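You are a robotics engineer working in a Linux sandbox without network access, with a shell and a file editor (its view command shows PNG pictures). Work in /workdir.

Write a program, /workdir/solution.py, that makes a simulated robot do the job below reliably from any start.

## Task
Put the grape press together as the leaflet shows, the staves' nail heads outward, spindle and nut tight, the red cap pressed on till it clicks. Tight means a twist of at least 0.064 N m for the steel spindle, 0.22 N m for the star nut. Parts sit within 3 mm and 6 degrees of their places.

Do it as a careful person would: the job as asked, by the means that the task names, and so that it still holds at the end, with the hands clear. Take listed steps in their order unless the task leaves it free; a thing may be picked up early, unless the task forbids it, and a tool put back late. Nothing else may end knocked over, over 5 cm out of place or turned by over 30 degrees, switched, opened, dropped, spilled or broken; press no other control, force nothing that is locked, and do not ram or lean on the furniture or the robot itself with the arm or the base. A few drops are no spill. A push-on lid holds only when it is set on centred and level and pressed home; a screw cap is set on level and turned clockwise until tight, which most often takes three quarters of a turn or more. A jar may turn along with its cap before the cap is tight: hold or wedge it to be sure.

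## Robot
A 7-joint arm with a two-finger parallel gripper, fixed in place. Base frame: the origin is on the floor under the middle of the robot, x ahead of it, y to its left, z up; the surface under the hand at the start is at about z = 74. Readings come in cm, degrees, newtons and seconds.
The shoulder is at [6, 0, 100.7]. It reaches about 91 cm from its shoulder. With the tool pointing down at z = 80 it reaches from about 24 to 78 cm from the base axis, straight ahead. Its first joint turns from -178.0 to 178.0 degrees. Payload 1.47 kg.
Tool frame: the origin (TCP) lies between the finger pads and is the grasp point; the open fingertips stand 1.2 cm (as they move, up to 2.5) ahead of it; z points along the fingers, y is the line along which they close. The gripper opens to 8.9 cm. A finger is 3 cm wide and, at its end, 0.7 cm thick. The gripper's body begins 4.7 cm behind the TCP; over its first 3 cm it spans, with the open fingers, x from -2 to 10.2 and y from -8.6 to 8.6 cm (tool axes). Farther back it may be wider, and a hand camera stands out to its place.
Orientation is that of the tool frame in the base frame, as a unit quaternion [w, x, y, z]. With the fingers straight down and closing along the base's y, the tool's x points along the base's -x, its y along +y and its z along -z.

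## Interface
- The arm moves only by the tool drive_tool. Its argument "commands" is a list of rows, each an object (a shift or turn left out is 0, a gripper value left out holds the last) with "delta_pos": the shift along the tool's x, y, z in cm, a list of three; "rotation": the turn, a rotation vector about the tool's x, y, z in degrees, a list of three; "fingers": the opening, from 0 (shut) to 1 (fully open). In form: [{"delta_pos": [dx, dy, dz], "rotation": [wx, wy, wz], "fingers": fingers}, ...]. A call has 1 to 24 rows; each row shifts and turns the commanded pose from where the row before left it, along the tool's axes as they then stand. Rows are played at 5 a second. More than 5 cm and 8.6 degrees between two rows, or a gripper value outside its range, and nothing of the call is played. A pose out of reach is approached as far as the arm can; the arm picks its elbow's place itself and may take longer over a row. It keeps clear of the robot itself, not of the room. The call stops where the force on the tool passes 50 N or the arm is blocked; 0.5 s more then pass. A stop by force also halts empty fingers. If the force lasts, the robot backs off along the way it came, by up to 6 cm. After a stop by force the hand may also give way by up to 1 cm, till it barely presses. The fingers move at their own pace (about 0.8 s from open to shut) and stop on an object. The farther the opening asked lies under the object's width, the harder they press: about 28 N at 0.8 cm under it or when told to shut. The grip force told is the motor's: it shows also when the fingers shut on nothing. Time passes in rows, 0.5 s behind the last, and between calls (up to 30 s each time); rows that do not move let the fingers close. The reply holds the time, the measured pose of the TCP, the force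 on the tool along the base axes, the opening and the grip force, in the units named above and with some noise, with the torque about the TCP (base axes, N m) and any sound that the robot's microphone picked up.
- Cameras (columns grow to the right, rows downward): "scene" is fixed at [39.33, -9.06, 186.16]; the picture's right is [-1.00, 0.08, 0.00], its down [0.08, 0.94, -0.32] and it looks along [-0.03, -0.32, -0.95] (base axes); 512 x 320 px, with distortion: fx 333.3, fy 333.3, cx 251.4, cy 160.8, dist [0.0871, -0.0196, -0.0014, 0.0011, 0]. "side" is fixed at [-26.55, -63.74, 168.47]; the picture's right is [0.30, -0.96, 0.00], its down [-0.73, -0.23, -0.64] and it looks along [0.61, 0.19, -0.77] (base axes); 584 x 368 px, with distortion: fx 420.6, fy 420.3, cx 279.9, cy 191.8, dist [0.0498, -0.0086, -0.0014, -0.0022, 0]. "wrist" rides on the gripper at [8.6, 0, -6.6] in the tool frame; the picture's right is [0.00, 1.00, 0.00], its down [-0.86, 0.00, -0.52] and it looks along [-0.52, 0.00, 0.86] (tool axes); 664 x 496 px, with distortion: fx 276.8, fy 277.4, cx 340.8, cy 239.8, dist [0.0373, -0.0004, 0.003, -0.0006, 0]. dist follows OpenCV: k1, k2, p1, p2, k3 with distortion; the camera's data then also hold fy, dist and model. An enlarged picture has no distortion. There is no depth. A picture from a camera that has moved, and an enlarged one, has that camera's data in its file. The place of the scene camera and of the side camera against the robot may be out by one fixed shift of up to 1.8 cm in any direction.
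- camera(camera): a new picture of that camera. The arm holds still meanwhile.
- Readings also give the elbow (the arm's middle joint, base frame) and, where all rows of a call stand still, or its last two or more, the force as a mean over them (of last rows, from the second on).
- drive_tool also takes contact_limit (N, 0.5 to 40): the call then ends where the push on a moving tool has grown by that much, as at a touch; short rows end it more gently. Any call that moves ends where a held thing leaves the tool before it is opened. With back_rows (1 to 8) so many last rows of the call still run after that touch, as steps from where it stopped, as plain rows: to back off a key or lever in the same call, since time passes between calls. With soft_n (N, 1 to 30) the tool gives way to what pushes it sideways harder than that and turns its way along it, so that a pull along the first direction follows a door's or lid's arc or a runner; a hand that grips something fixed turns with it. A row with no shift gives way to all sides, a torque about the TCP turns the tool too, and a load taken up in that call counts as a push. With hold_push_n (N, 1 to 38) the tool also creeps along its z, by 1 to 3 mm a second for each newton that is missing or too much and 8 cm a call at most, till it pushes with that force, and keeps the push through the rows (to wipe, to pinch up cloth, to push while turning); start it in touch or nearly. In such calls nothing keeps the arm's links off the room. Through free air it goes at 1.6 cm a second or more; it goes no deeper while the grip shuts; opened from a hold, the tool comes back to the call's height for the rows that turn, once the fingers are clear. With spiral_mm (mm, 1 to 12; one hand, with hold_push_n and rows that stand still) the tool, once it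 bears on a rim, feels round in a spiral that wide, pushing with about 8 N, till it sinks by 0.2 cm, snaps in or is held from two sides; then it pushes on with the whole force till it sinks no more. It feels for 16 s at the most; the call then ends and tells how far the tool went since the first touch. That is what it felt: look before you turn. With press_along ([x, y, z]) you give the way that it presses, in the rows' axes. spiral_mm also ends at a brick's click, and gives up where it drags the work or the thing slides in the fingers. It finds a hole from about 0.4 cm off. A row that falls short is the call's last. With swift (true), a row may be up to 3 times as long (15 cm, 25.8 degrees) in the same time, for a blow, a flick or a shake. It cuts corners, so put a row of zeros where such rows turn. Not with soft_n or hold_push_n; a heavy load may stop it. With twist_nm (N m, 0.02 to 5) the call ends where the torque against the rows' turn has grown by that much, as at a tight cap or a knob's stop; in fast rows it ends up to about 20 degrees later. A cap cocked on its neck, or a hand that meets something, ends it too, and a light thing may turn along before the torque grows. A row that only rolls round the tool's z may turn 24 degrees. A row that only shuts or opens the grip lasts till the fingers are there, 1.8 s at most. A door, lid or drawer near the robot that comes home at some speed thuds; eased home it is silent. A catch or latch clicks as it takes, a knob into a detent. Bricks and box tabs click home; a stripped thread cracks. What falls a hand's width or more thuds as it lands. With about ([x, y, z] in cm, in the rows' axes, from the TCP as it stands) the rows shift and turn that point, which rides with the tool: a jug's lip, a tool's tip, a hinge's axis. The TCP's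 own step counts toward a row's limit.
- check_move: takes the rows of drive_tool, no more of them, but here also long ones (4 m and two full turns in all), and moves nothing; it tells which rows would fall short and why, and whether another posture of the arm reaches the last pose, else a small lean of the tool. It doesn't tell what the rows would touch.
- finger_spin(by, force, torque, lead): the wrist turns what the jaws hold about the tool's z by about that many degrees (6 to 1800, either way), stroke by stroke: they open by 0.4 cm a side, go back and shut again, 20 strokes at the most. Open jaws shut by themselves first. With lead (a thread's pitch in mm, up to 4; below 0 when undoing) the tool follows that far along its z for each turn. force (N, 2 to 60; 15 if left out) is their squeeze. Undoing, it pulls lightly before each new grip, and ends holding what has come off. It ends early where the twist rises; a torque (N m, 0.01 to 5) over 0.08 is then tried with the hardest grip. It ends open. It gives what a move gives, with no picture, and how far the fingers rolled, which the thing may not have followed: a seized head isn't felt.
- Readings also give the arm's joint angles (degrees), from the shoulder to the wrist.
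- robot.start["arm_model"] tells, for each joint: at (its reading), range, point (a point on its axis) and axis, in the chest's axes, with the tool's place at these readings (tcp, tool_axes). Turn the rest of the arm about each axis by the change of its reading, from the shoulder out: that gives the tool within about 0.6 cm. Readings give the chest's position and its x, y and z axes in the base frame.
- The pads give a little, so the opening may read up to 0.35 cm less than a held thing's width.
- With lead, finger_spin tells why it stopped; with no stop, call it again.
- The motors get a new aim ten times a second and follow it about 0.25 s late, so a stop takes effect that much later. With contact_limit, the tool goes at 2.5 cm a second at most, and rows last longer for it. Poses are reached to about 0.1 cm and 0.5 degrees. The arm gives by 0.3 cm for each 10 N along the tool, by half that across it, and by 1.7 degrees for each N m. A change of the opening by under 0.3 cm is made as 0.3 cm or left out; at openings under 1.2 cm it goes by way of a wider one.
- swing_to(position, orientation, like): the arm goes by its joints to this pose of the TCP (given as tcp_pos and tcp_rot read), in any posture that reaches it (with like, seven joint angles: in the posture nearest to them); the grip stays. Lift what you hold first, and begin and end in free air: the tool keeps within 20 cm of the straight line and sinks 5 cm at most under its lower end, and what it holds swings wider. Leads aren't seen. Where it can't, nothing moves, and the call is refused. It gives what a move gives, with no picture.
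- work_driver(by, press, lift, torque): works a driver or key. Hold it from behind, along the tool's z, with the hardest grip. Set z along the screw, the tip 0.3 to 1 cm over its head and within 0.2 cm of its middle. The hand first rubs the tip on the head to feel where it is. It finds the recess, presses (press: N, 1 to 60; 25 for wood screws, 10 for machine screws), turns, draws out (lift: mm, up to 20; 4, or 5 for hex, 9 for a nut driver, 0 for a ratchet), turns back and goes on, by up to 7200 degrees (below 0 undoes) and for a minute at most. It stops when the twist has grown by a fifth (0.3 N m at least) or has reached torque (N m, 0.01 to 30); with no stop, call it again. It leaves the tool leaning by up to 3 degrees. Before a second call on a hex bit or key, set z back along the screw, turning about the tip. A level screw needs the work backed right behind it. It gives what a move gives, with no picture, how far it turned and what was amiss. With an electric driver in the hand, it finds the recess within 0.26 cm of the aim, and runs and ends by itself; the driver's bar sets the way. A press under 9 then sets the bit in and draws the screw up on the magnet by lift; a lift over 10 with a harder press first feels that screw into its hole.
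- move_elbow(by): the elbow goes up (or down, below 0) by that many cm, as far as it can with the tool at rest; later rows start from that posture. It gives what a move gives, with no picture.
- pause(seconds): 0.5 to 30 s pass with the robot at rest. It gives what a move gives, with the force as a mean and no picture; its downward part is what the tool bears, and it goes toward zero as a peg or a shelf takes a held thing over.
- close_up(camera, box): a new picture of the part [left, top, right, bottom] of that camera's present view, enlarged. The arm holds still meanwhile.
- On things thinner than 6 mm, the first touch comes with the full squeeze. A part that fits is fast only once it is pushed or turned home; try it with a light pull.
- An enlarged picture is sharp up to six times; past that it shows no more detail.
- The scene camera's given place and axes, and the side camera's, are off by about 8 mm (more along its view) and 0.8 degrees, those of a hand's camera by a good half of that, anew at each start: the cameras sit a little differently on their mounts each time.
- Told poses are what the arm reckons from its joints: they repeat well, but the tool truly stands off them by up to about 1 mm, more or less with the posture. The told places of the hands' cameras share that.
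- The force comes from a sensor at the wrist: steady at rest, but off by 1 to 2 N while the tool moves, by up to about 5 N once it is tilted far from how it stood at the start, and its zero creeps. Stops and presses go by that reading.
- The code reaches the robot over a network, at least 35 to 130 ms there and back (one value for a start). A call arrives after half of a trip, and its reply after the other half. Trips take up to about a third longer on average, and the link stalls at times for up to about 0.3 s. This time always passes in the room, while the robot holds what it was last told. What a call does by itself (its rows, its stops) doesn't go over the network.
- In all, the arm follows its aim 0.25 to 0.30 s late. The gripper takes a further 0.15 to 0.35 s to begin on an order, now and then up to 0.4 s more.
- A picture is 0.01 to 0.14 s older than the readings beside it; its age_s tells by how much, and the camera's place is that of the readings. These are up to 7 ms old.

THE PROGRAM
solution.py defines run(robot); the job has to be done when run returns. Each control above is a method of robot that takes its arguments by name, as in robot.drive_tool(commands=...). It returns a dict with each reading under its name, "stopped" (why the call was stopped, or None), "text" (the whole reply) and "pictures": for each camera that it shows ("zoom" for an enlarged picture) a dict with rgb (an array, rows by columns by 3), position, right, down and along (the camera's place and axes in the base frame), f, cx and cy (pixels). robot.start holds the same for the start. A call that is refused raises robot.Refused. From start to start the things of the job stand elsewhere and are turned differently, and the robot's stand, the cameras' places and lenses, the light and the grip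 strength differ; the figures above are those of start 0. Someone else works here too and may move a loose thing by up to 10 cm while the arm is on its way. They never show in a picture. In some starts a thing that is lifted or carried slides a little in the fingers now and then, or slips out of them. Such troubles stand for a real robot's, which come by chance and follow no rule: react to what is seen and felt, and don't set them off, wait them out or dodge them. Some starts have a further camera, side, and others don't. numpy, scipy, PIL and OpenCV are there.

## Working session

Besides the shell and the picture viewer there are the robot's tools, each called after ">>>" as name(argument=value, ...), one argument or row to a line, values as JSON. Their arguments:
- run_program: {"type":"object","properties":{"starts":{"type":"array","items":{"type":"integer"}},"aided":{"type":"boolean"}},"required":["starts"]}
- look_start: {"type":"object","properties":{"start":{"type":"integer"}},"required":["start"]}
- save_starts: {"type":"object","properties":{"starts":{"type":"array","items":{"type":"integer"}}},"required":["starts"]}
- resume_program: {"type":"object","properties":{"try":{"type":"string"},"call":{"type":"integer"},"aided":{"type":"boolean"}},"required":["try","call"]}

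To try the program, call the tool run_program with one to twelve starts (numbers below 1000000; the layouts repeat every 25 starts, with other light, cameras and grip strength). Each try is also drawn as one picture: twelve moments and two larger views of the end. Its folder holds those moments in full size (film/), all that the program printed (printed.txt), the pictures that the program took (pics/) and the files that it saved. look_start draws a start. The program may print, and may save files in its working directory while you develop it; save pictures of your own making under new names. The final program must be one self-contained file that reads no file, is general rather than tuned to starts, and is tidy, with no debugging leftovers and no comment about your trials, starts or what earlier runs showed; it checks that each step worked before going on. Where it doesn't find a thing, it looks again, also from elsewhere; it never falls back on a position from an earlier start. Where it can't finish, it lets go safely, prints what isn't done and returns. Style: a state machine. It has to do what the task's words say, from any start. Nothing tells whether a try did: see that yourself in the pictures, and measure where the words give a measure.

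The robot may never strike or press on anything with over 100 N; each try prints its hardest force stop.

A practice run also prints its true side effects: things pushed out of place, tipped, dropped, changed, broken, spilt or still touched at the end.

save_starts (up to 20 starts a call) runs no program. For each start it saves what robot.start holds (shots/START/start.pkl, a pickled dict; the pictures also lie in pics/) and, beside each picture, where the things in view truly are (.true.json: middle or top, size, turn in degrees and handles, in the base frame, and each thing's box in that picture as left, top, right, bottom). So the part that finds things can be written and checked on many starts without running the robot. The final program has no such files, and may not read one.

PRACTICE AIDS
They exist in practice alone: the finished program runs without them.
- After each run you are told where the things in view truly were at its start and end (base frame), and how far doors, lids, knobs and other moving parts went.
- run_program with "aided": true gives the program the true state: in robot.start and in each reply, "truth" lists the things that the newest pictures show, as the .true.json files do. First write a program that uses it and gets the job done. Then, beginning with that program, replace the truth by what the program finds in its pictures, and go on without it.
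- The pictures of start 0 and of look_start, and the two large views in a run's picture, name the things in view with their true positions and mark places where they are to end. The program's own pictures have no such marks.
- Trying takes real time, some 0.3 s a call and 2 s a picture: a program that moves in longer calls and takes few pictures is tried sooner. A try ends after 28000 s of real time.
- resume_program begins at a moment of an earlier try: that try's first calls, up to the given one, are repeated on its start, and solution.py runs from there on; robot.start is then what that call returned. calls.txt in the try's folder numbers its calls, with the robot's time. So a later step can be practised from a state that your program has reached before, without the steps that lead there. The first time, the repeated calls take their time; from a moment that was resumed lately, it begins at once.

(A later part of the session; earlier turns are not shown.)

```bash
cd /workdir/dev; wc -l p*.py; cat p0_head.py p1_mesh.py p2_parts.py
```

```text
   71 p0_head.py
  107 p1_mesh.py
  168 p2_parts.py
  150 p3_view.py
  208 p4_search.py
  158 p5_arm.py
  225 p6_world.py
 1087 total
"""Assembles the grape press, step by step as its leaflet shows.

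Lengths are in cm, angles in degrees, poses are 4x4 matrices in the base frame.
"""
import cv2
import numpy as np
from scipy import ndimage
from scipy.optimize import least_squares
from scipy.spatial import ConvexHull
from scipy.spatial.transform import Rotation

TABLE = 74.0


# ---------------------------------------------------------------- poses

def pose(p=(0, 0, 0), R=np.eye(3)):
    T = np.eye(4)
    T[:3, :3], T[:3, 3] = R, p
    return T


def shift(x=0.0, y=0.0, z=0.0):
    return pose((x, y, z))


def turn(x=0.0, y=0.0, z=0.0):
    return pose(R=Rotation.from_rotvec([x, y, z], degrees=True).as_matrix())


def flat(x, y, z, yaw=0.0):
    """The pose of a thing that stands upright."""
    return shift(x, y, z) @ turn(z=yaw)


def nudge(d):
    """A small motion from three shifts and a rotation vector."""
    return pose(d[:3], Rotation.from_rotvec(d[3:6], degrees=True).as_matrix())


def inv(T):
    return pose(-T[:3, :3].T @ T[:3, 3], T[:3, :3].T)


def apply(T, P):
    return np.asarray(P, float) @ T[:3, :3].T + T[:3, 3]


def rotvec(T):
    return Rotation.from_matrix(T[:3, :3]).as_rotvec(degrees=True)


def yaw_of(T):
    return np.degrees(np.arctan2(T[1, 0] - T[0, 1], T[0, 0] + T[1, 1]))


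def tilt_of(T):
    return np.degrees(np.arccos(np.clip(T[2, 2], -1, 1)))


def wrap(a, period=360.0):
    return (a + period / 2) % period - period / 2


def unit(v):
    return v / np.maximum(np.linalg.norm(v, axis=-1, keepdims=True), 1e-12)


DOWN = turn(y=180)


# ---------------------------------------------------------------- meshes

def loft(rings, capped=True):
    """A solid through rings of points, each anticlockwise seen from the next ring's side."""
    V = np.concatenate(rings).astype(float)
    n, F = len(rings[0]), []
    for k in range(len(rings) - (1 if capped else 0)):
        a, b = k * n, (k + 1) % len(rings) * n
        for i in range(n):
            j = (i + 1) % n
            F += [(a + i, a + j, b + j), (a + i, b + j, b + i)]
    if capped:
        m, last = len(V), len(V) - n
        V = np.vstack([V, V[:n].mean(0), V[last:].mean(0)])
        F += [(m, (i + 1) % n, i) for i in range(n)]
        F += [(m + 1, last + i, last + (i + 1) % n) for i in range(n)]
    return V, np.array(F)


def level(xy, z):
    return np.c_[np.asarray(xy, float), np.full(len(xy), z)]


def circle(r, n, phase=0.0):
    a = np.radians(phase) + np.arange(n) * 2 * np.pi / n
    return r * np.c_[np.cos(a), np.sin(a)]


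def rect(x0, x1, y0, y1):
    return np.array([(x0, y0), (x1, y0), (x1, y1), (x0, y1)], float)


def prism(xy, z0, z1):
    return loft([level(xy, z0), level(xy, z1)])


def box(x0, x1, y0, y1, z0, z1):
    return prism(rect(x0, x1, y0, y1), z0, z1)


def lathe(profile, n=36, phase=0.0, hollow=False):
    """A turned solid from (radius, height) pairs: up the outside and, if hollow, down the inside."""
    return loft([level(circle(r, n, phase), z) for r, z in profile], capped=not hollow)


def moved(solid, T):
    return apply(T, solid[0]), solid[1]


class Mesh:
    """Triangles with their edges. The solids in `blank` hide other edges but show none."""

    def __init__(self, solids, blank=()):
        V, F, sharp_faces = [], [], sum(len(f) for _, f in solids)
        for v, f in list(solids) + list(blank):
            F.append(f + sum(len(w) for w in V))
            V.append(v)
        self.V, self.F = np.vstack(V), np.vstack(F)
        A, B, C = self.V[self.F.T]
        self.N = unit(np.cross(B - A, C - A))
        sides = {}
        for k, f in enumerate(self.F[:sharp_faces].tolist()):
            for i in range(3):
                sides.setdefault((min(f[i], f[i - 1]), max(f[i], f[i - 1])), []).append(k)
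        self.E = np.array(list(sides), int).reshape(-1, 2)
        self.EF = np.array(list(sides.values()), int).reshape(-1, 2)
        self.crease = (self.N[self.EF[:, 0]] * self.N[self.EF[:, 1]]).sum(1) < 0.85

    def edges(self, eye):
        """The edges that show from a point, and which of them are outlines."""
        front = ((eye - self.V[self.F[:, 0]]) * self.N).sum(1) > 0
        a, b = front[self.EF.T]
        keep = (a != b) | (a & b & self.crease)
        return self.E[keep], (a != b)[keep]

    def hides(self, eye, P, margin=0.06):
        """Which of the points the mesh hides from the eye."""
        A, B, C = self.V[self.F.T] - eye
        front = (A * self.N).sum(1) < 0
        A, B, C, N = A[front], B[front], C[front], self.N[front]
        reach = np.linalg.norm(P - eye, axis=1)
        D = (P - eye) / reach[:, None]
        hit = (D @ np.cross(A, B).T <= 0) & (D @ np.cross(B, C).T <= 0) & (D @ np.cross(C, A).T <= 0)
        i, k = np.nonzero(hit)
        depth = (A[k] * N[k]).sum(1) / np.minimum((D[i] * N[k]).sum(1), -1e-9)
        hidden = np.zeros(len(P), bool)
        hidden[i[depth < reach[i] - margin]] = True
        return hidden

    def centre(self):
        """The middle of the volume."""
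        A, B, C = self.V[self.F.T]
        volume = (np.cross(A, B) * C).sum(1)
        return volume @ (A + B + C) / 4 / volume.sum()

    def dots(self, gap=0.4):
        """Points spread over the surface."""
        P = [self.V]
        for a, b, c in self.V[self.F]:
            a, b, c = min((a, b, c), (b, c, a), (c, a, b), key=lambda t: -np.linalg.norm(t[1] - t[2]))
            u, v = np.meshgrid(*(np.linspace(0, 1, int(np.linalg.norm(e) / gap) + 2) for e in (b - a, c - a)))
            P.append(a + u[u + v <= 1, None] * (b - a) + v[u + v <= 1, None] * (c - a))
        P = np.vstack(P)
        P = P[np.argsort(-P[:, 2], kind="stable")]
        return P[np.unique(np.round(P / (0.75 * gap)), axis=0, return_index=True)[1]]


# ---------------------------------------------------------------- the things of the job

def tip(width):
    """How far the fingertips stand ahead of the TCP at an opening."""
    return np.sqrt(5.5 ** 2 - (width / 2 - 0.9) ** 2) - 2.99


def hand_boxes(width):
    """The hand and wrist as boxes (x0, x1, y0, y1, z0, z1) in the tool frame."""
    w, t = width / 2, tip(width)
    finger = [(1.5, 0.7, t - 0.8, t), (1.5, 1.45, t - 7, t - 0.75), (1.2, 2.4, -7, t - 4.4),
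              (1.0, 3.5, -7.5, t - 5.2), (0.9, min(5.3, 8.7 - w), -10, t - 5.8)]
    return np.array([(-x, x, *sorted((s * w, s * (w + u))), z0, z1) for x, u, z0, z1 in finger for s in (-1, 1)] + [
        (-2.1, 3.3, -5.2, 5.2, -16, -4.6), (-2.8, 3.3, -5.2, 5.2, -16, -7), (-5.5, -2, -1.7, 1.7, -11.7, -7.8),
        (7.3, 10.9, -1.4, 1.4, -9.5, -5.8), (3, 9, -1.8, 1.8, -16, -9.7), (-5, 5, -5, 5, -36, -14)])


def hand_mesh(width):
    """What the wrist camera sees of the hand, a little larger than it is."""
    return Mesh([], [box(*(b + (-0.1, 0.1, -0.03, 0.03, 0, 0.1))) for b in hand_boxes(width)[:11]])


def pinch(point, closing, width, depths, tilts=range(-180, 180, 10), cost=0.0):
    """Grips that close along a level axis of a thing, as (tool pose in its frame, width, cost).

    The point lies on the pads, one of the depths behind the fingertips. At tilt 0 the
    fingers point down the thing's z; the first depth is the best.
    """
    grips = []
    for side in (0, 180):
        for tilt in tilts:
            for k, depth in enumerate(depths):
                for aside in (0, -0.9, 0.9):
                    G = (flat(*point, closing - 90 + side) @ turn(y=tilt) @ DOWN
                         @ shift(aside, 0, depth - tip(width)))
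                    grips.append((G, width, cost + abs(tilt) / 40 + 0.5 * k + abs(aside)))
    return grips


class Kind:
    """A sort of thing: its coloured solids, the turns that leave it the same and the grips that hold it."""

    def __init__(self, name, skins, grips=(), fold=1, flips=None, blank=(), ways=1):
        self.name, self.grips, self.colour = name, list(grips), skins[-1][0]
        self.skins = [(colour, Mesh(solids)) for colour, solids in skins]
        self.mesh = Mesh([solid for _, solids in skins for solid in solids], blank)
        self.dots, self.centre = self.mesh.dots(), self.mesh.centre()
        self.bounds = np.c_[self.mesh.V.min(0), self.mesh.V.max(0)].reshape(1, 6)
        self.radius = np.linalg.norm(self.mesh.V - self.centre, axis=1).max()
        self.round = fold == 0
        self.same = [turn(z=a) for a in np.arange(0, 360, 360 / (fold or 18))]
        if flips is not None:
            self.same += [S @ shift(z=flips) @ turn(x=180) for S in self.same]
        self.rests = [self.resting(np.array([0, 0, -1.0]))] if ways == 1 else self.find_rests()[:ways]

    def resting(self, down):
        """The pose on the level z = 0, its middle over the origin, with that direction down."""
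        axis = np.cross(down, (0, 0, -1))
        angle = np.degrees(np.arccos(np.clip(-down[2], -1, 1)))
        T = turn(*(unit(axis) * angle)) if np.linalg.norm(axis) > 1e-6 else turn(x=angle)
        return shift(*-apply(T, self.centre)[:2], -apply(T, self.mesh.V)[:, 2].min()) @ T

    def find_rests(self):
        """The different ways in which it can lie on a level, upright first and then the lowest."""
        planes = ConvexHull(self.mesh.V).equations
        normals, heights = planes[:, :3], -(planes[:, :3] @ self.centre + planes[:, 3])
        feet = self.centre + normals * heights[:, None]
        steady = (feet @ normals.T + planes[:, 3]).max(1) < 1e-5
        downs = []
        for n in normals[steady][np.argsort(normals[steady, 2])]:
            if all(max(n @ S[:3, :3] @ d for S in self.same) < 0.97 for d in downs):
                downs.append(n)
        rests = [self.resting(n) for n in downs]
        return rests[:1] + sorted(rests[1:], key=lambda T: apply(T, self.centre)[2])

    def offset(self, T, goal):
        """How far a pose is from a goal, in cm and degrees, and the like goal that is nearest."""
        if self.round:
            likes = [goal @ S @ turn(z=yaw_of(inv(goal @ S) @ T)) for S in self.same[::18]]
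        else:
            likes = [goal @ S for S in self.same]
        angles = [np.linalg.norm(rotvec(inv(G) @ T)) for G in likes]
        G = likes[int(np.argmin(angles))]
        return np.linalg.norm(apply(T, self.centre) - apply(G, self.centre)), min(angles), G


def around(solid, count, phase=0.0):
    return [moved(solid, turn(z=phase + 360 * k / count)) for k in range(count)]


def tube(outer, inner, z0, z1, n=36, phase=0.0):
    return lathe([(outer, z0), (outer, z1), (inner, z1), (inner, z0)], n, phase, hollow=True)


def stave_solid(foot=0.0):
    sections = [(foot, 1.39, -0.55), (7.2, 1.39, -0.55), (7.22, 1.39, -0.25), (8.5, 1.39, -0.25), (8.8, 1.21, 0.0)]
    return loft([level(rect(-x, x, y, 0.55), z) for z, x, y in sections])


def pan_kind():
    def ten_sided(profile):
        return lathe([(a / np.cos(np.pi / 10), z) for a, z in profile], 10, hollow=True)

    def wedge(inset, z):
        return level([(5.4, inset - 0.244), (6.565, inset - 0.623), (6.565, 0.623 - inset), (5.4, 0.244 - inset)], z)

    lug, hole = rect(8.5, 11.75, -1.3, 1.3), rect(9.85, 11.15, -0.65, 0.65)
    red = [tube(9.19, 8.665, 6.3, 8.18, 24, 7.5), tube(8.6, 0.53, 6.4, 7.0, 24, 7.5),
           ten_sided([(5.19, 6.9), (5.19, 8.44), (5.04, 8.6), (4.77, 8.6), (4.77, 6.9)]),
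           ten_sided([(6.74, 6.9), (6.74, 8.6), (6.52, 8.6), (6.37, 8.44), (6.37, 6.9)]),
           loft([level(lug, 4.1), level(lug, 6.05), level(hole, 6.05), level(hole, 4.1)], capped=False),
           *around(loft([wedge(0, 6.9), wedge(0, 8.44), wedge(0.15, 8.6)]), 10)]
    base = [box(-9.93, 19.74, -9.76, 9.76, 0, 1.0), moved(tube(2.75, 2.41, 0.95, 1.68, 32), shift(15.97)),
            *around(moved(lathe([(0.5, 1.5), (0.5, 2.1)], 12), shift(10.97)), 4, 45)]
    legs = around(loft([level(rect(9, 10.4, -0.9, 0.9), 1.2), level(rect(6.5, 8.5, -0.9, 0.9), 6.4)]), 4, 45)
    rim = [grip for a in (-97.5, -82.5, -67.5, 67.5, 82.5, 97.5)
           for grip in pinch((*circle(8.85, 1, a)[0], 7.7), a, 0.52, [0.35], (0,), abs(abs(a) - 78) / 20)]
    return Kind("pan", [("wood", base), ("red", red)], rim, blank=legs)


def rack_kind(slots):
    """The rack, with staves in the given slots."""
    return Kind("rack", [("wood", [box(-5.5, 5.5, -17, 12, 0, 2.05)] + [moved(stave_solid(1.2), S) for S in slots])])


def board_kind():
    arc = np.radians(np.linspace(1.7, 178.3, 19))
    outline = np.vstack([5.07 * np.c_[np.cos(arc), np.sin(arc)], [(-1.25, 0.15), (-1.25, 1.26), (1.25, 1.26), (1.25, 0.15)]])
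    solids = [prism(outline, 0, 1.13), box(-1.98, 1.98, 1.6, 3.0, 1.11, 7.98)]
    grips = pinch((0, 2.3, 7.2), 0, 3.96, [0.8]) + pinch((0, 2.3, 7.2), 90, 1.4, [0.8], cost=0.6)
    return Kind("pressing board", [("wood", solids)], grips + pinch((0, 2.3, 5.5), 0, 3.96, [0.6], cost=2), ways=3)


def spout_kind():
    peg = loft([level(rect(-r, r, -r, r), z) for r, z in ((0.42, -1.75), (0.6, -1.55), (0.6, 0.05))])
    solids = [box(-1, 4.6, -1.25, 1.25, 0, 0.29), peg, *around(box(-2.8, 2.8, 1.01, 1.25, 0.28, 1.46), 2)]
    solids[2:] = [moved(wall, shift(1.8)) for wall in solids[2:]]
    grips = (pinch((3.1, 0, 0.75), 90, 2.5, [0.7, 0.35], cost=0.2) + pinch((1.9, 0, 0.75), 90, 2.5, [0.7, 0.35])
             + pinch((1.8, 0, 0.5), 0, 5.6, [0.6], cost=1.5))
    return Kind("spout", [("grey", solids)], grips, ways=6)


SLOTS = [flat(x, y, 0.8) for y in (-10, -5, 0, 5, 10) for x in (-2.5, 2.5)]
PAN = pan_kind()
RACK = rack_kind([])
STAND = Kind("stand", [("wood", [lathe([(3.0, 0), (3.0, 1.63)]), lathe([(1.2, 1.6), (1.2, 4.53)], 24)])], fold=0)
LEAFLET = Kind("leaflet", [("paper", [loft([level(rect(-24, 24, -0.5, 22), 0), level(rect(-24, 24, 15, 17), 27.5)])])])
SPINDLE = Kind("spindle", [("grey", [lathe([(0.42, 0), (0.5, 0.1), (0.5, 1.0), (0.6, 1.02), (0.6, 15.05), (0.48, 15.2)], 20)])],
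               pinch((0, 0, 12.2), 0, 1.2, [1.5], (0,)) + pinch((0, 0, 13.6), 0, 1.2, [1.0], cost=1.0), fold=0, ways=2)
GRID = Kind("drain grid", [("white", [lathe([(4.7, 0), (4.7, 1.6)], 48), tube(1.1, 0.65, 1.55, 3.4, 24)])],
            pinch((0, 0, 2.8), 0, 2.2, [0.55, 0.3], range(-180, 180, 4)), fold=0, ways=3)
STAVE = Kind("stave", [("wood", [stave_solid()])],
             pinch((0, 0.15, 8.0), 90, 0.8, [0.65]) + pinch((0, 0.05, 7.7), 0, 2.78, [0.7, 0.35], cost=1.0), ways=5)
HOOP = Kind("hoop", [("black", [tube(6.7, 6.4, 0, 1.38, 48), *around(box(6.5, 9.36, -0.49, 0.49, 0.1, 1.28), 2)])],
            pinch((8.4, 0, 0.7), 90, 1.0, [0.45, 0.2], range(-40, 41, 10)), fold=2, flips=1.38)
BOARD = board_kind()
PLATE = Kind("thrust plate", [("red", [lathe([(2.79, 0), (2.79, 1.0), (0.78, 1.0), (0.66, 0.88), (0.66, 0)], 40, hollow=True)])],
             pinch((0, 0, 0.6), 0, 5.55, [0.42, 0.15], range(-50, 51, 10)), fold=0, flips=1.0)
NUT = Kind("star nut", [("black", [tube(1.4, 0.65, 0, 2.02, 32), *around(box(1, 2.68, -0.52, 0.52, 0.2, 1.81), 4)])],
           pinch((0, 0, 1.2), 0, 5.4, [0.65, 0.3], range(-50, 51, 10)), fold=4, flips=2.02, ways=2)
CAP = Kind("cap", [("red", [lathe([(1.09, 0), (1.09, 1.39), (0.7, 1.8)], 32)])],
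           pinch((0, 0, 0.85), 0, 2.18, [0.55, 0.25]), fold=0, ways=3)
CUP = Kind("cup", [("blue", [lathe([(2.3, 0), (2.69, 2.43), (2.8, 4.42), (2.47, 4.42), (2.0, 0.3)], hollow=True),
                             lathe([(2.1, 0.02), (2.1, 0.3)], 12)])],
           pinch((0, 0, 3.4), 0, 5.55, [0.9, 0.4]), fold=0, ways=3)
SPOUT = spout_kind()
```

```bash
cd /workdir/dev; cat p3_view.py p4_search.py
```

```text
# ---------------------------------------------------------------- pictures and edge fitting

MOUNT = pose((8.64, 0, -6.64), np.array([[0, -0.8557, -0.5175], [1, 0, 0], [0, -0.5175, 0.8557]]))


def fill(points, mesh, eye, shape):
    """A mask of the mesh's triangles that face the eye, its corners being at the given pixels."""
    mask = np.zeros(shape, np.uint8)
    facing = ((eye - mesh.V[mesh.F[:, 0]]) * mesh.N).sum(1) > 0
    for corners in np.round(np.clip(points, -4000, 4000) * 16).astype(np.int32)[mesh.F[facing]]:
        cv2.fillConvexPoly(mask, corners, 1, shift=4)
    return mask


class View:
    """A wrist picture with its lens, the tool's pose and the camera's pose."""

    def __init__(self, pic, tcp, mount=MOUNT, opening=8.9):
        self.rgb = pic["rgb"]
        self.soft = cv2.GaussianBlur(np.sqrt(self.rgb.astype(np.float32) + 8) * 16, (0, 0), 0.9)
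        self.h, self.w = self.rgb.shape[:2]
        self.f = np.array([pic["f"], pic.get("fy", pic["f"])], float)
        self.c = np.array([pic["cx"], pic["cy"]], float)
        self.dist = np.array(pic.get("dist", np.zeros(5)), float)
        axes = np.array([pic["right"], pic["down"], pic["along"]], float).T
        self.tool = pose(tcp, Rotation.from_matrix(axes @ MOUNT[:3, :3].T).as_matrix())
        self.cam, self.hand, self.colours = self.tool @ mount, hand_mesh(opening), None

    def pixels(self, Q):
        """Pixel places of points given in the camera's axes."""
        xy = Q[..., :2] / np.maximum(Q[..., 2:], 1e-3)
        k1, k2, p1, p2, _ = self.dist
        x, y = np.clip(xy[..., 0], -3, 3), np.clip(xy[..., 1], -3, 3)
        r2 = x * x + y * y
        g = 1 + k1 * r2 + k2 * np.minimum(r2, 2) ** 2
        xd = x * g + 2 * p1 * x * y + p2 * (r2 + 2 * x * x)
        yd = y * g + 2 * p2 * x * y + p1 * (r2 + 2 * y * y)
        return np.stack([xd, yd], -1) * self.f + self.c

    def project(self, P):
        return self.pixels(apply(inv(self.cam), P))

    def inside(self, uv, margin=2):
        return ((uv >= margin) & (uv <= np.array([self.w, self.h]) - 1 - margin)).all(-1)

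    def on_level(self, uv, z):
        """Where the rays through pixels meet the level z."""
        K = np.array([[self.f[0], 0, self.c[0]], [0, self.f[1], self.c[1]], [0, 0, 1]])
        xy = cv2.undistortPoints(np.array(uv, float).reshape(-1, 1, 2), K, self.dist)[:, 0]
        d = np.c_[xy, np.ones(len(xy))] @ self.cam[:3, :3].T
        return self.cam[:3, 3] + d * ((z - self.cam[2, 3]) / np.minimum(d[:, 2:], -1e-3))

    def silhouette(self, mesh, T):
        return fill(self.project(apply(T, mesh.V)), mesh, apply(inv(T), self.cam[:3, 3]), (self.h, self.w))

    def sample(self, image, uv):
        uv = uv.astype(np.float32)
        return cv2.remap(image, uv[..., 0], uv[..., 1], cv2.INTER_LINEAR, borderMode=cv2.BORDER_REPLICATE)


class Trace:
    """Points along the visible edges of a mesh in one view, and where the picture shows those edges."""

    def __init__(self, view, mesh, T, covers=(), most=500):
        """T is the mesh's pose in the camera's axes; covers are (mesh, pose) pairs in the same axes."""
        self.view, self.mesh, self.T = view, mesh, T
        eye = inv(T)[:3, 3]
        E, outline = mesh.edges(eye)
        ends = apply(T, mesh.V[E])
        px = view.pixels(ends)
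        length = np.linalg.norm(px[:, 1] - px[:, 0], axis=1) * (ends[..., 2].min(1) > 1)
        count = np.ceil(length / max(5.0, length.sum() / (2 * most)) - 0.25).astype(int)
        k = np.repeat(np.arange(len(E)), count)
        t = ((np.arange(len(k)) - np.repeat(np.cumsum(count) - count, count) + 0.5) / count[k])[:, None]
        P = mesh.V[E[k, 0]] * (1 - t) + mesh.V[E[k, 1]] * t
        Q = apply(T, P)
        ok = view.inside(view.pixels(Q), 4)
        ok[ok] = ~mesh.hides(eye, P[ok])
        for other, U in covers:
            ok[ok] = ~other.hides(inv(U)[:3, 3], apply(inv(U), Q[ok]))
        k = k[ok]
        self.E, self.t, self.P, self.outline = E[k], t[ok], P[ok], outline[k]
        self.uv = view.pixels(Q[ok])
        self.along = unit(px[k, 1] - px[k, 0])
        self.across = self.along[:, ::-1] * (1, -1)
        self.scale = view.f[0] / np.median(Q[ok, 2]) if ok.any() else 1.0

    def search(self, reach):
        """Finds a clear edge within `reach` cm across each point. A long reach trusts the outline most."""
        coarse = reach > 0.3
        self.reach = max(2.5, reach * self.scale)
        n = int(np.ceil(self.reach)) + 2
        self.found, self.weight = self.uv.copy(), np.zeros(len(self.uv))
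        if not len(self.uv):
            return self
        steps = np.arange(-n, n + 1)
        line = self.uv[:, None] + steps[None, :, None] * self.across[:, None]
        tone = sum(self.view.sample(self.view.soft, line + s * self.along[:, None]) for s in (-1.5, 0, 1.5)) / 3
        g = np.linalg.norm(tone[:, 2:] - tone[:, :-2], axis=2) / 2
        left, mid, right = g[:, :-2], g[:, 1:-1], g[:, 2:]
        offset = steps[2:-2] + 0.5 * (right - left) / np.maximum(2 * mid - left - right, 1e-6)
        peak = (mid > left) & (mid >= right) & (mid > 1.6)
        strength = np.minimum(mid, 25) if coarse else np.sqrt(np.minimum(mid, 14))
        merit = peak * strength * np.exp((-1 if coarse else -2) * np.clip(offset / self.reach, -3, 3) ** 2)
        rows, best = np.arange(len(merit)), merit.argmax(1)
        hit = merit[rows, best] > 0
        self.found = self.uv + np.where(hit, offset[rows, best], 0)[:, None] * self.across
        self.weight = hit * np.minimum(mid[rows, best] / 8, 1)
        if coarse:
            view = self.view
            mask = fill(view.pixels(apply(self.T, self.mesh.V)), self.mesh, inv(self.T)[:3, 3], (view.h, view.w))
            inner = view.sample(mask, self.uv[:, None] + self.across[:, None] * np.array([[-3], [3]])).min(1) > 0
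            self.weight[inner] *= 0.1
        return self

    def errors(self, T):
        return ((self.view.pixels(apply(T, self.P)) - self.found) * self.across).sum(1)


def fit_edges(sigma, scene, reaches, most=500):
    """Fits parameters, zero at first and spread by sigma, so that meshes match the pictures' edges.

    scene(x) lists (view, mesh, pose in the camera's axes, covers). Returns x, the share of
    matching edge points for each entry, and the spread of x.
    """
    sigma = np.asarray(sigma, float)
    x, free = np.zeros(len(sigma)), np.nonzero(sigma)[0]
    for reach in reaches:
        traces = [Trace(*entry, most=most).search(reach) for entry in scene(x)]
        weight = np.concatenate([t.weight for t in traces])
        width = np.concatenate([np.full(len(t.weight), max(0.6, t.reach / (2 if reach > 0.3 else 3))) for t in traces])

        def errors(y):
            return np.concatenate([t.errors(entry[2]) for t, entry in zip(traces, scene(y))])

        e = errors(x)
        J = np.stack([(errors(x + 1e-3 * (np.arange(len(x)) == i)) - e) / 1e-3 for i in free], 1)
        step = np.zeros(len(free))
        for _ in range(5):
            w = 0.15 * weight / (1 + ((e + J @ step) / width) ** 2) ** 2 / width ** 2
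            H = J.T @ (J * w[:, None]) + np.diag(sigma[free] ** -2.0)
            step = -np.linalg.solve(H, J.T @ (w * e) + x[free] / sigma[free] ** 2)
        x[free] += step
    spread = np.zeros(len(x))
    spread[free] = np.sqrt(np.diag(np.linalg.inv(H)))
    shares = [float(((np.abs(t.errors(entry[2])) < max(1.2, 0.04 * t.scale)) & (t.weight > 0)).sum() / max(len(t.P), 25))
              for t, entry in zip(traces, scene(x))]
    return x, shares, spread


# ---------------------------------------------------------------- finding things by colour and outline

MARKS = np.array([(9, 0, 8), (-9, 0, 8), (0, 9, 8), (0, -9, 8), (0, 0, 0)])


def ramp(x, a, b):
    return np.clip((x - a) / (b - a), 0, 1)


def log_colours(view):
    return np.log(cv2.GaussianBlur(view.rgb.astype(np.float32), (0, 0), 1.0) + 8)


def table_tone(views):
    """The table's colour under this light: the greenest large part of the pictures."""
    L = np.vstack([log_colours(view)[20:300:2, ::2].reshape(-1, 3) for view in views])
    green = L @ (-0.5, 1, -0.5)
    return np.median(L[green > np.percentile(green, 65)], 0).astype(np.float32)


def classify(view, tone):
    """How much each pixel looks like each material, and which pixels the hand leaves free."""
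    r, g, b = np.moveaxis(log_colours(view) - tone, 2, 0)
    u, v, light = r - g, b - g, (r + g + b) / 3
    warm, cool = u - 0.1, v - 0.12
    green = ramp(u + v, 0.15, 0.07) * ramp(u, 0.2, 0.1) * ramp(u, -0.28, -0.16) * ramp(light, -1.3, -0.9)
    neutral = ramp(np.hypot(warm, cool), 0.26, 0.16) * ramp(u + v, 0.07, 0.15)
    free = 1 - cv2.dilate(view.silhouette(view.hand, view.tool), np.ones((7, 7), np.uint8))
    view.colours = {
        "table": green, "grey": neutral * ramp(light, -1.3, -0.9), "white": neutral * ramp(light, -0.15, 0.15),
        "paper": neutral * ramp(light, -0.45, -0.15),
        "wood": ramp(u, 0.08, 0.16) * ramp(u, 1.0, 0.75) * ramp(-cool - 0.55 * warm, 0.0, 0.1),
        "red": np.maximum(ramp(warm, 0.06, 0.2) * ramp(-cool - 0.55 * warm, 0.03, -0.05), ramp(u, 0.8, 1.0)),
        "black": ramp(light, -0.45, -0.85) * ramp(np.hypot(warm, cool), 0.6, 0.4) * (1 - 0.6 * green),
        "blue": ramp(cool - warm, 0.2, 0.4) * ramp(v, 0.15, 0.3), "free": free.astype(np.float32)}
    return view


def plane_grid(middle, half, scale, z):
    steps = np.arange(-half, half + 1) / scale
    x, y = np.meshgrid(middle[0] + steps, middle[1] + steps)
    return np.dstack([x, y, np.full_like(x, z)])


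def table_outline(views):
    """The corners of the green table top, as far as the pictures show it."""
    grid = plane_grid(np.mean([view.cam[:2, 3] for view in views], 0), 80, 1.0, TABLE)
    green = np.max([view.sample(view.colours["table"], uv) * view.inside(uv)
                    for view in views for uv in [view.project(grid)]], 0) > 0.6
    labels, count = ndimage.label(ndimage.binary_opening(green, iterations=2))
    if not count:
        return None
    sizes = ndimage.sum(green, labels, range(1, count + 1))
    keep = np.isin(labels, 1 + np.nonzero(sizes > 0.1 * sizes.max())[0])
    return cv2.convexHull(grid[keep, :2].astype(np.float32))


def find_leaflet(views, pan):
    """The pose of the leaflet that stands behind the press, from the line where it meets the table."""
    x, y = np.meshgrid(np.arange(-50, 51) / 2, np.arange(-6, 7) / 2)
    paper = (np.abs(x) < 21.5) & (y > 0)
    kernel = (paper / paper.sum() - ~paper / (~paper).sum()).astype(np.float32)
    grid, best = plane_grid((0, 0), 110, 2.0, 0.3)[50:-50], (0.5, None)
    for yaw in range(-40, 41, 2):
        frame = pan @ flat(10, 22, 0, yaw)
        total, count = np.zeros((2, *grid.shape[:2]), np.float32)
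        for view in views:
            uv = view.project(apply(frame, grid))
            seen = view.sample(view.colours["free"], uv) * view.inside(uv)
            total += seen * view.sample(view.colours["paper"] - view.colours["table"], uv)
            count += seen
        score = cv2.filter2D(total / np.maximum(count, 1), -1, kernel, borderType=cv2.BORDER_CONSTANT)
        if score.max() > best[0]:
            best = score.max(), frame @ shift(*grid.reshape(-1, 3)[score.argmax(), :2])
    return best[1]


class Search:
    """Looks for one kind of thing in pictures by matching its silhouette to the pixels of its colour.

    Things in `known`, as (mesh, pose), are blanked out.
    """

    def __init__(self, kind, views, known=()):
        self.kind, self.views = kind, views
        self.scale = float(np.clip(28 / kind.radius, 1.5, 7))
        self.free = []
        for view in views:
            taken = sum((view.silhouette(mesh, T) for mesh, T in known), np.zeros((view.h, view.w), np.uint8))
            self.free.append(view.colours["free"] * (cv2.dilate(taken, np.ones((5, 5), np.uint8)) == 0))

    def seeds(self, height):
        """Middles of patches of the thing's colour on a level, strongest first."""
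        found = []
        for view, free in zip(self.views, self.free):
            small = cv2.resize(view.colours[self.kind.colour] * free, None, fx=0.25, fy=0.25,
                               interpolation=cv2.INTER_AREA)
            size = 0.1 * min(self.kind.radius, 12) * view.f[0] / (view.cam[2, 3] - height)
            blurred = cv2.GaussianBlur(small, (0, 0), max(size, 0.8))
            rows, cols = np.nonzero((blurred == ndimage.maximum_filter(blurred, 5)) & (blurred > 0.05))
            if len(rows):
                found += zip(blurred[rows, cols], view.on_level(np.c_[cols, rows] * 4 + 1.5, height))
        seeds = []
        for _, p in sorted(found, key=lambda f: -f[0]):
            if all(np.linalg.norm(p - q) > 0.5 * self.kind.radius + 0.5 for q in seeds):
                seeds.append(p)
        return seeds

    def best_views(self, middle):
        """The three pictures, with their free pixels, that show a place best."""
        patch = plane_grid(middle, 4, 4 / self.kind.radius, middle[2])

        def merit(pair):
            uv = pair[0].project(patch)
            shown = (pair[0].sample(pair[1], uv) * pair[0].inside(uv)).mean()
            return shown ** 2 / np.linalg.norm(pair[0].cam[:3, 3] - middle)

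        return sorted(zip(self.views, self.free), key=merit)[-3:]

    def match(self, poses, window):
        """For poses with a common middle: the score of each at its best level shift, and the shifted pose."""
        middle, scale = apply(poses[0], self.kind.centre), self.scale
        half, slack = int((1.5 * self.kind.radius + 1) * scale), int(window * scale)
        grid = plane_grid(middle, half + slack, scale, middle[2])
        band = cv2.getStructuringElement(cv2.MORPH_ELLIPSE, (11, 11))
        gain, seen = np.zeros((2, len(poses), 2 * slack + 1, 2 * slack + 1), np.float32)
        for view, free in self.best_views(middle):
            uv, eye = view.project(grid), view.cam[:3, 3]
            visible = view.sample(free, uv) * view.inside(uv)
            evidence = [(2 * view.sample(view.colours[colour], uv) - 1) * visible for colour, _ in self.kind.skins]
            for k, T in enumerate(poses):
                covered = np.zeros((2 * half + 1,) * 2, np.uint8)
                for (_, mesh), plane in zip(self.kind.skins[::-1], evidence[::-1]):
                    rays = apply(T, mesh.V) - eye
                    P = eye + rays * (middle[2] - eye[2]) / np.minimum(rays[:, 2:], -1)
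                    mask = fill((P - middle)[:, :2] * scale + half, mesh, apply(inv(T), eye), covered.shape) > covered
                    covered |= mask
                    ring = cv2.dilate(mask.astype(np.uint8), band) > covered
                    kernel = (mask / max(mask.sum(), 1) - ring / max(ring.sum(), 1)).astype(np.float32)
                    gain[k] += cv2.matchTemplate(plane, kernel, cv2.TM_CCORR)
                    seen[k] += cv2.matchTemplate(visible, np.abs(kernel), cv2.TM_CCORR)
        scores = gain / (np.maximum(seen, 1.6 * len(self.kind.skins)))
        found = []
        for T, score in zip(poses, scores):
            row, col = np.unravel_index(score.argmax(), score.shape)
            found.append((float(score.max()), shift((col - slack) / scale, (row - slack) / scale) @ T))
        return found

    def around(self, place, rests, window):
        """The best ways of lying near a place on a level, best first, as (score, pose)."""
        found = []
        for rest in rests:
            spins = [0] if self.kind.round and tilt_of(rest) % 179 < 1 else range(0, 360, 12)
            tried = sorted(self.match([flat(*place, a) @ rest for a in spins], window), key=lambda f: -f[0])
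            for score, T in tried[:1] + [f for f in tried if self.kind.offset(f[1], tried[0][1])[1] > 60][:1]:
                middle = apply(T, self.kind.centre)
                near = [shift(*middle) @ turn(z=a) @ shift(*-middle) @ T for a in ((-8, -4, 0, 4, 8) if spins != [0] else (0,))]
                found.append(max(self.match(near, 0.15 * self.kind.radius + 0.3), key=lambda f: f[0]))
        return sorted(found, key=lambda f: -f[0])


def fit_pose(kind, T, views, sigma, reaches, covers=(), frame=None):
    """Refines a pose by the edges in the pictures. Covers, as (mesh, pose), may hide some of them.

    Sigma is in the axes of `frame`, or in the base axes about the thing's middle.
    Returns the pose and the share of its edges that the pictures bear out.
    """
    frame = shift(*apply(T, kind.centre)) if frame is None else frame
    local = inv(frame) @ T
    eyes = [inv(view.cam) for view in views]
    hiding = [[(mesh, eye @ U) for mesh, U in [(view.hand, view.tool), *covers]] for view, eye in zip(views, eyes)]
    x, shares, _ = fit_edges(sigma, lambda y: [(view, kind.mesh, eye @ frame @ nudge(y) @ local, hidden)
                                               for view, eye, hidden in zip(views, eyes, hiding)], reaches)
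    return frame @ nudge(x) @ local, float(np.mean(sorted(shares)[len(shares) // 2:]))


def colour_share(kind, T, view, covers=()):
    """How much of the thing's visible surface has its colour in a picture."""
    P = apply(T, kind.dots[::len(kind.dots) // 400 + 1])
    P = P[view.inside(view.project(P))]
    for other, U in [(view.hand, view.tool), *covers]:
        P = P[~other.hides(apply(inv(U), view.cam[:3, 3]), apply(inv(U), P))]
    return float(view.sample(view.colours[kind.colour], view.project(P)[None]).mean()) if len(P) > 5 else 0.0


def calibrate(views, pan):
    """The wrist camera's pose on the hand, and the pan's pose, from pictures of the pan."""
    sightings = []
    for view in views:
        start = Search(PAN, [view]).match([pan], 2.5)[0][1]
        ray = unit(apply(start, (0, 0, 7)) - view.cam[:3, 3])
        T, share = max((fit_pose(PAN, shift(*ray * d) @ start, [view], (1, 1, 1, 0.7, 0.7, 2), (0.7, 0.5, 0.35, 0.25, 0.15, 0.1))
                        for d in (-1.4, -0.7, 0, 0.7, 1.4)), key=lambda f: f[1])
        if share > 0.62:
            sightings.append((view.tool, apply(inv(view.cam) @ T, MARKS)))

    if len(sightings) < 4:
        return None

    def errors(x):
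        marks = apply(pan @ flat(x[6], x[7], 0, x[8]), MARKS)
        gaps = [apply(tool @ MOUNT @ nudge(x), seen) - marks for tool, seen in sightings]
        return np.r_[np.ravel(gaps) / 0.08, x[:6] / 0.5]

    x = least_squares(errors, np.zeros(9), loss="soft_l1").x
    return MOUNT @ nudge(x), pan @ flat(x[6], x[7], 0, x[8])
```

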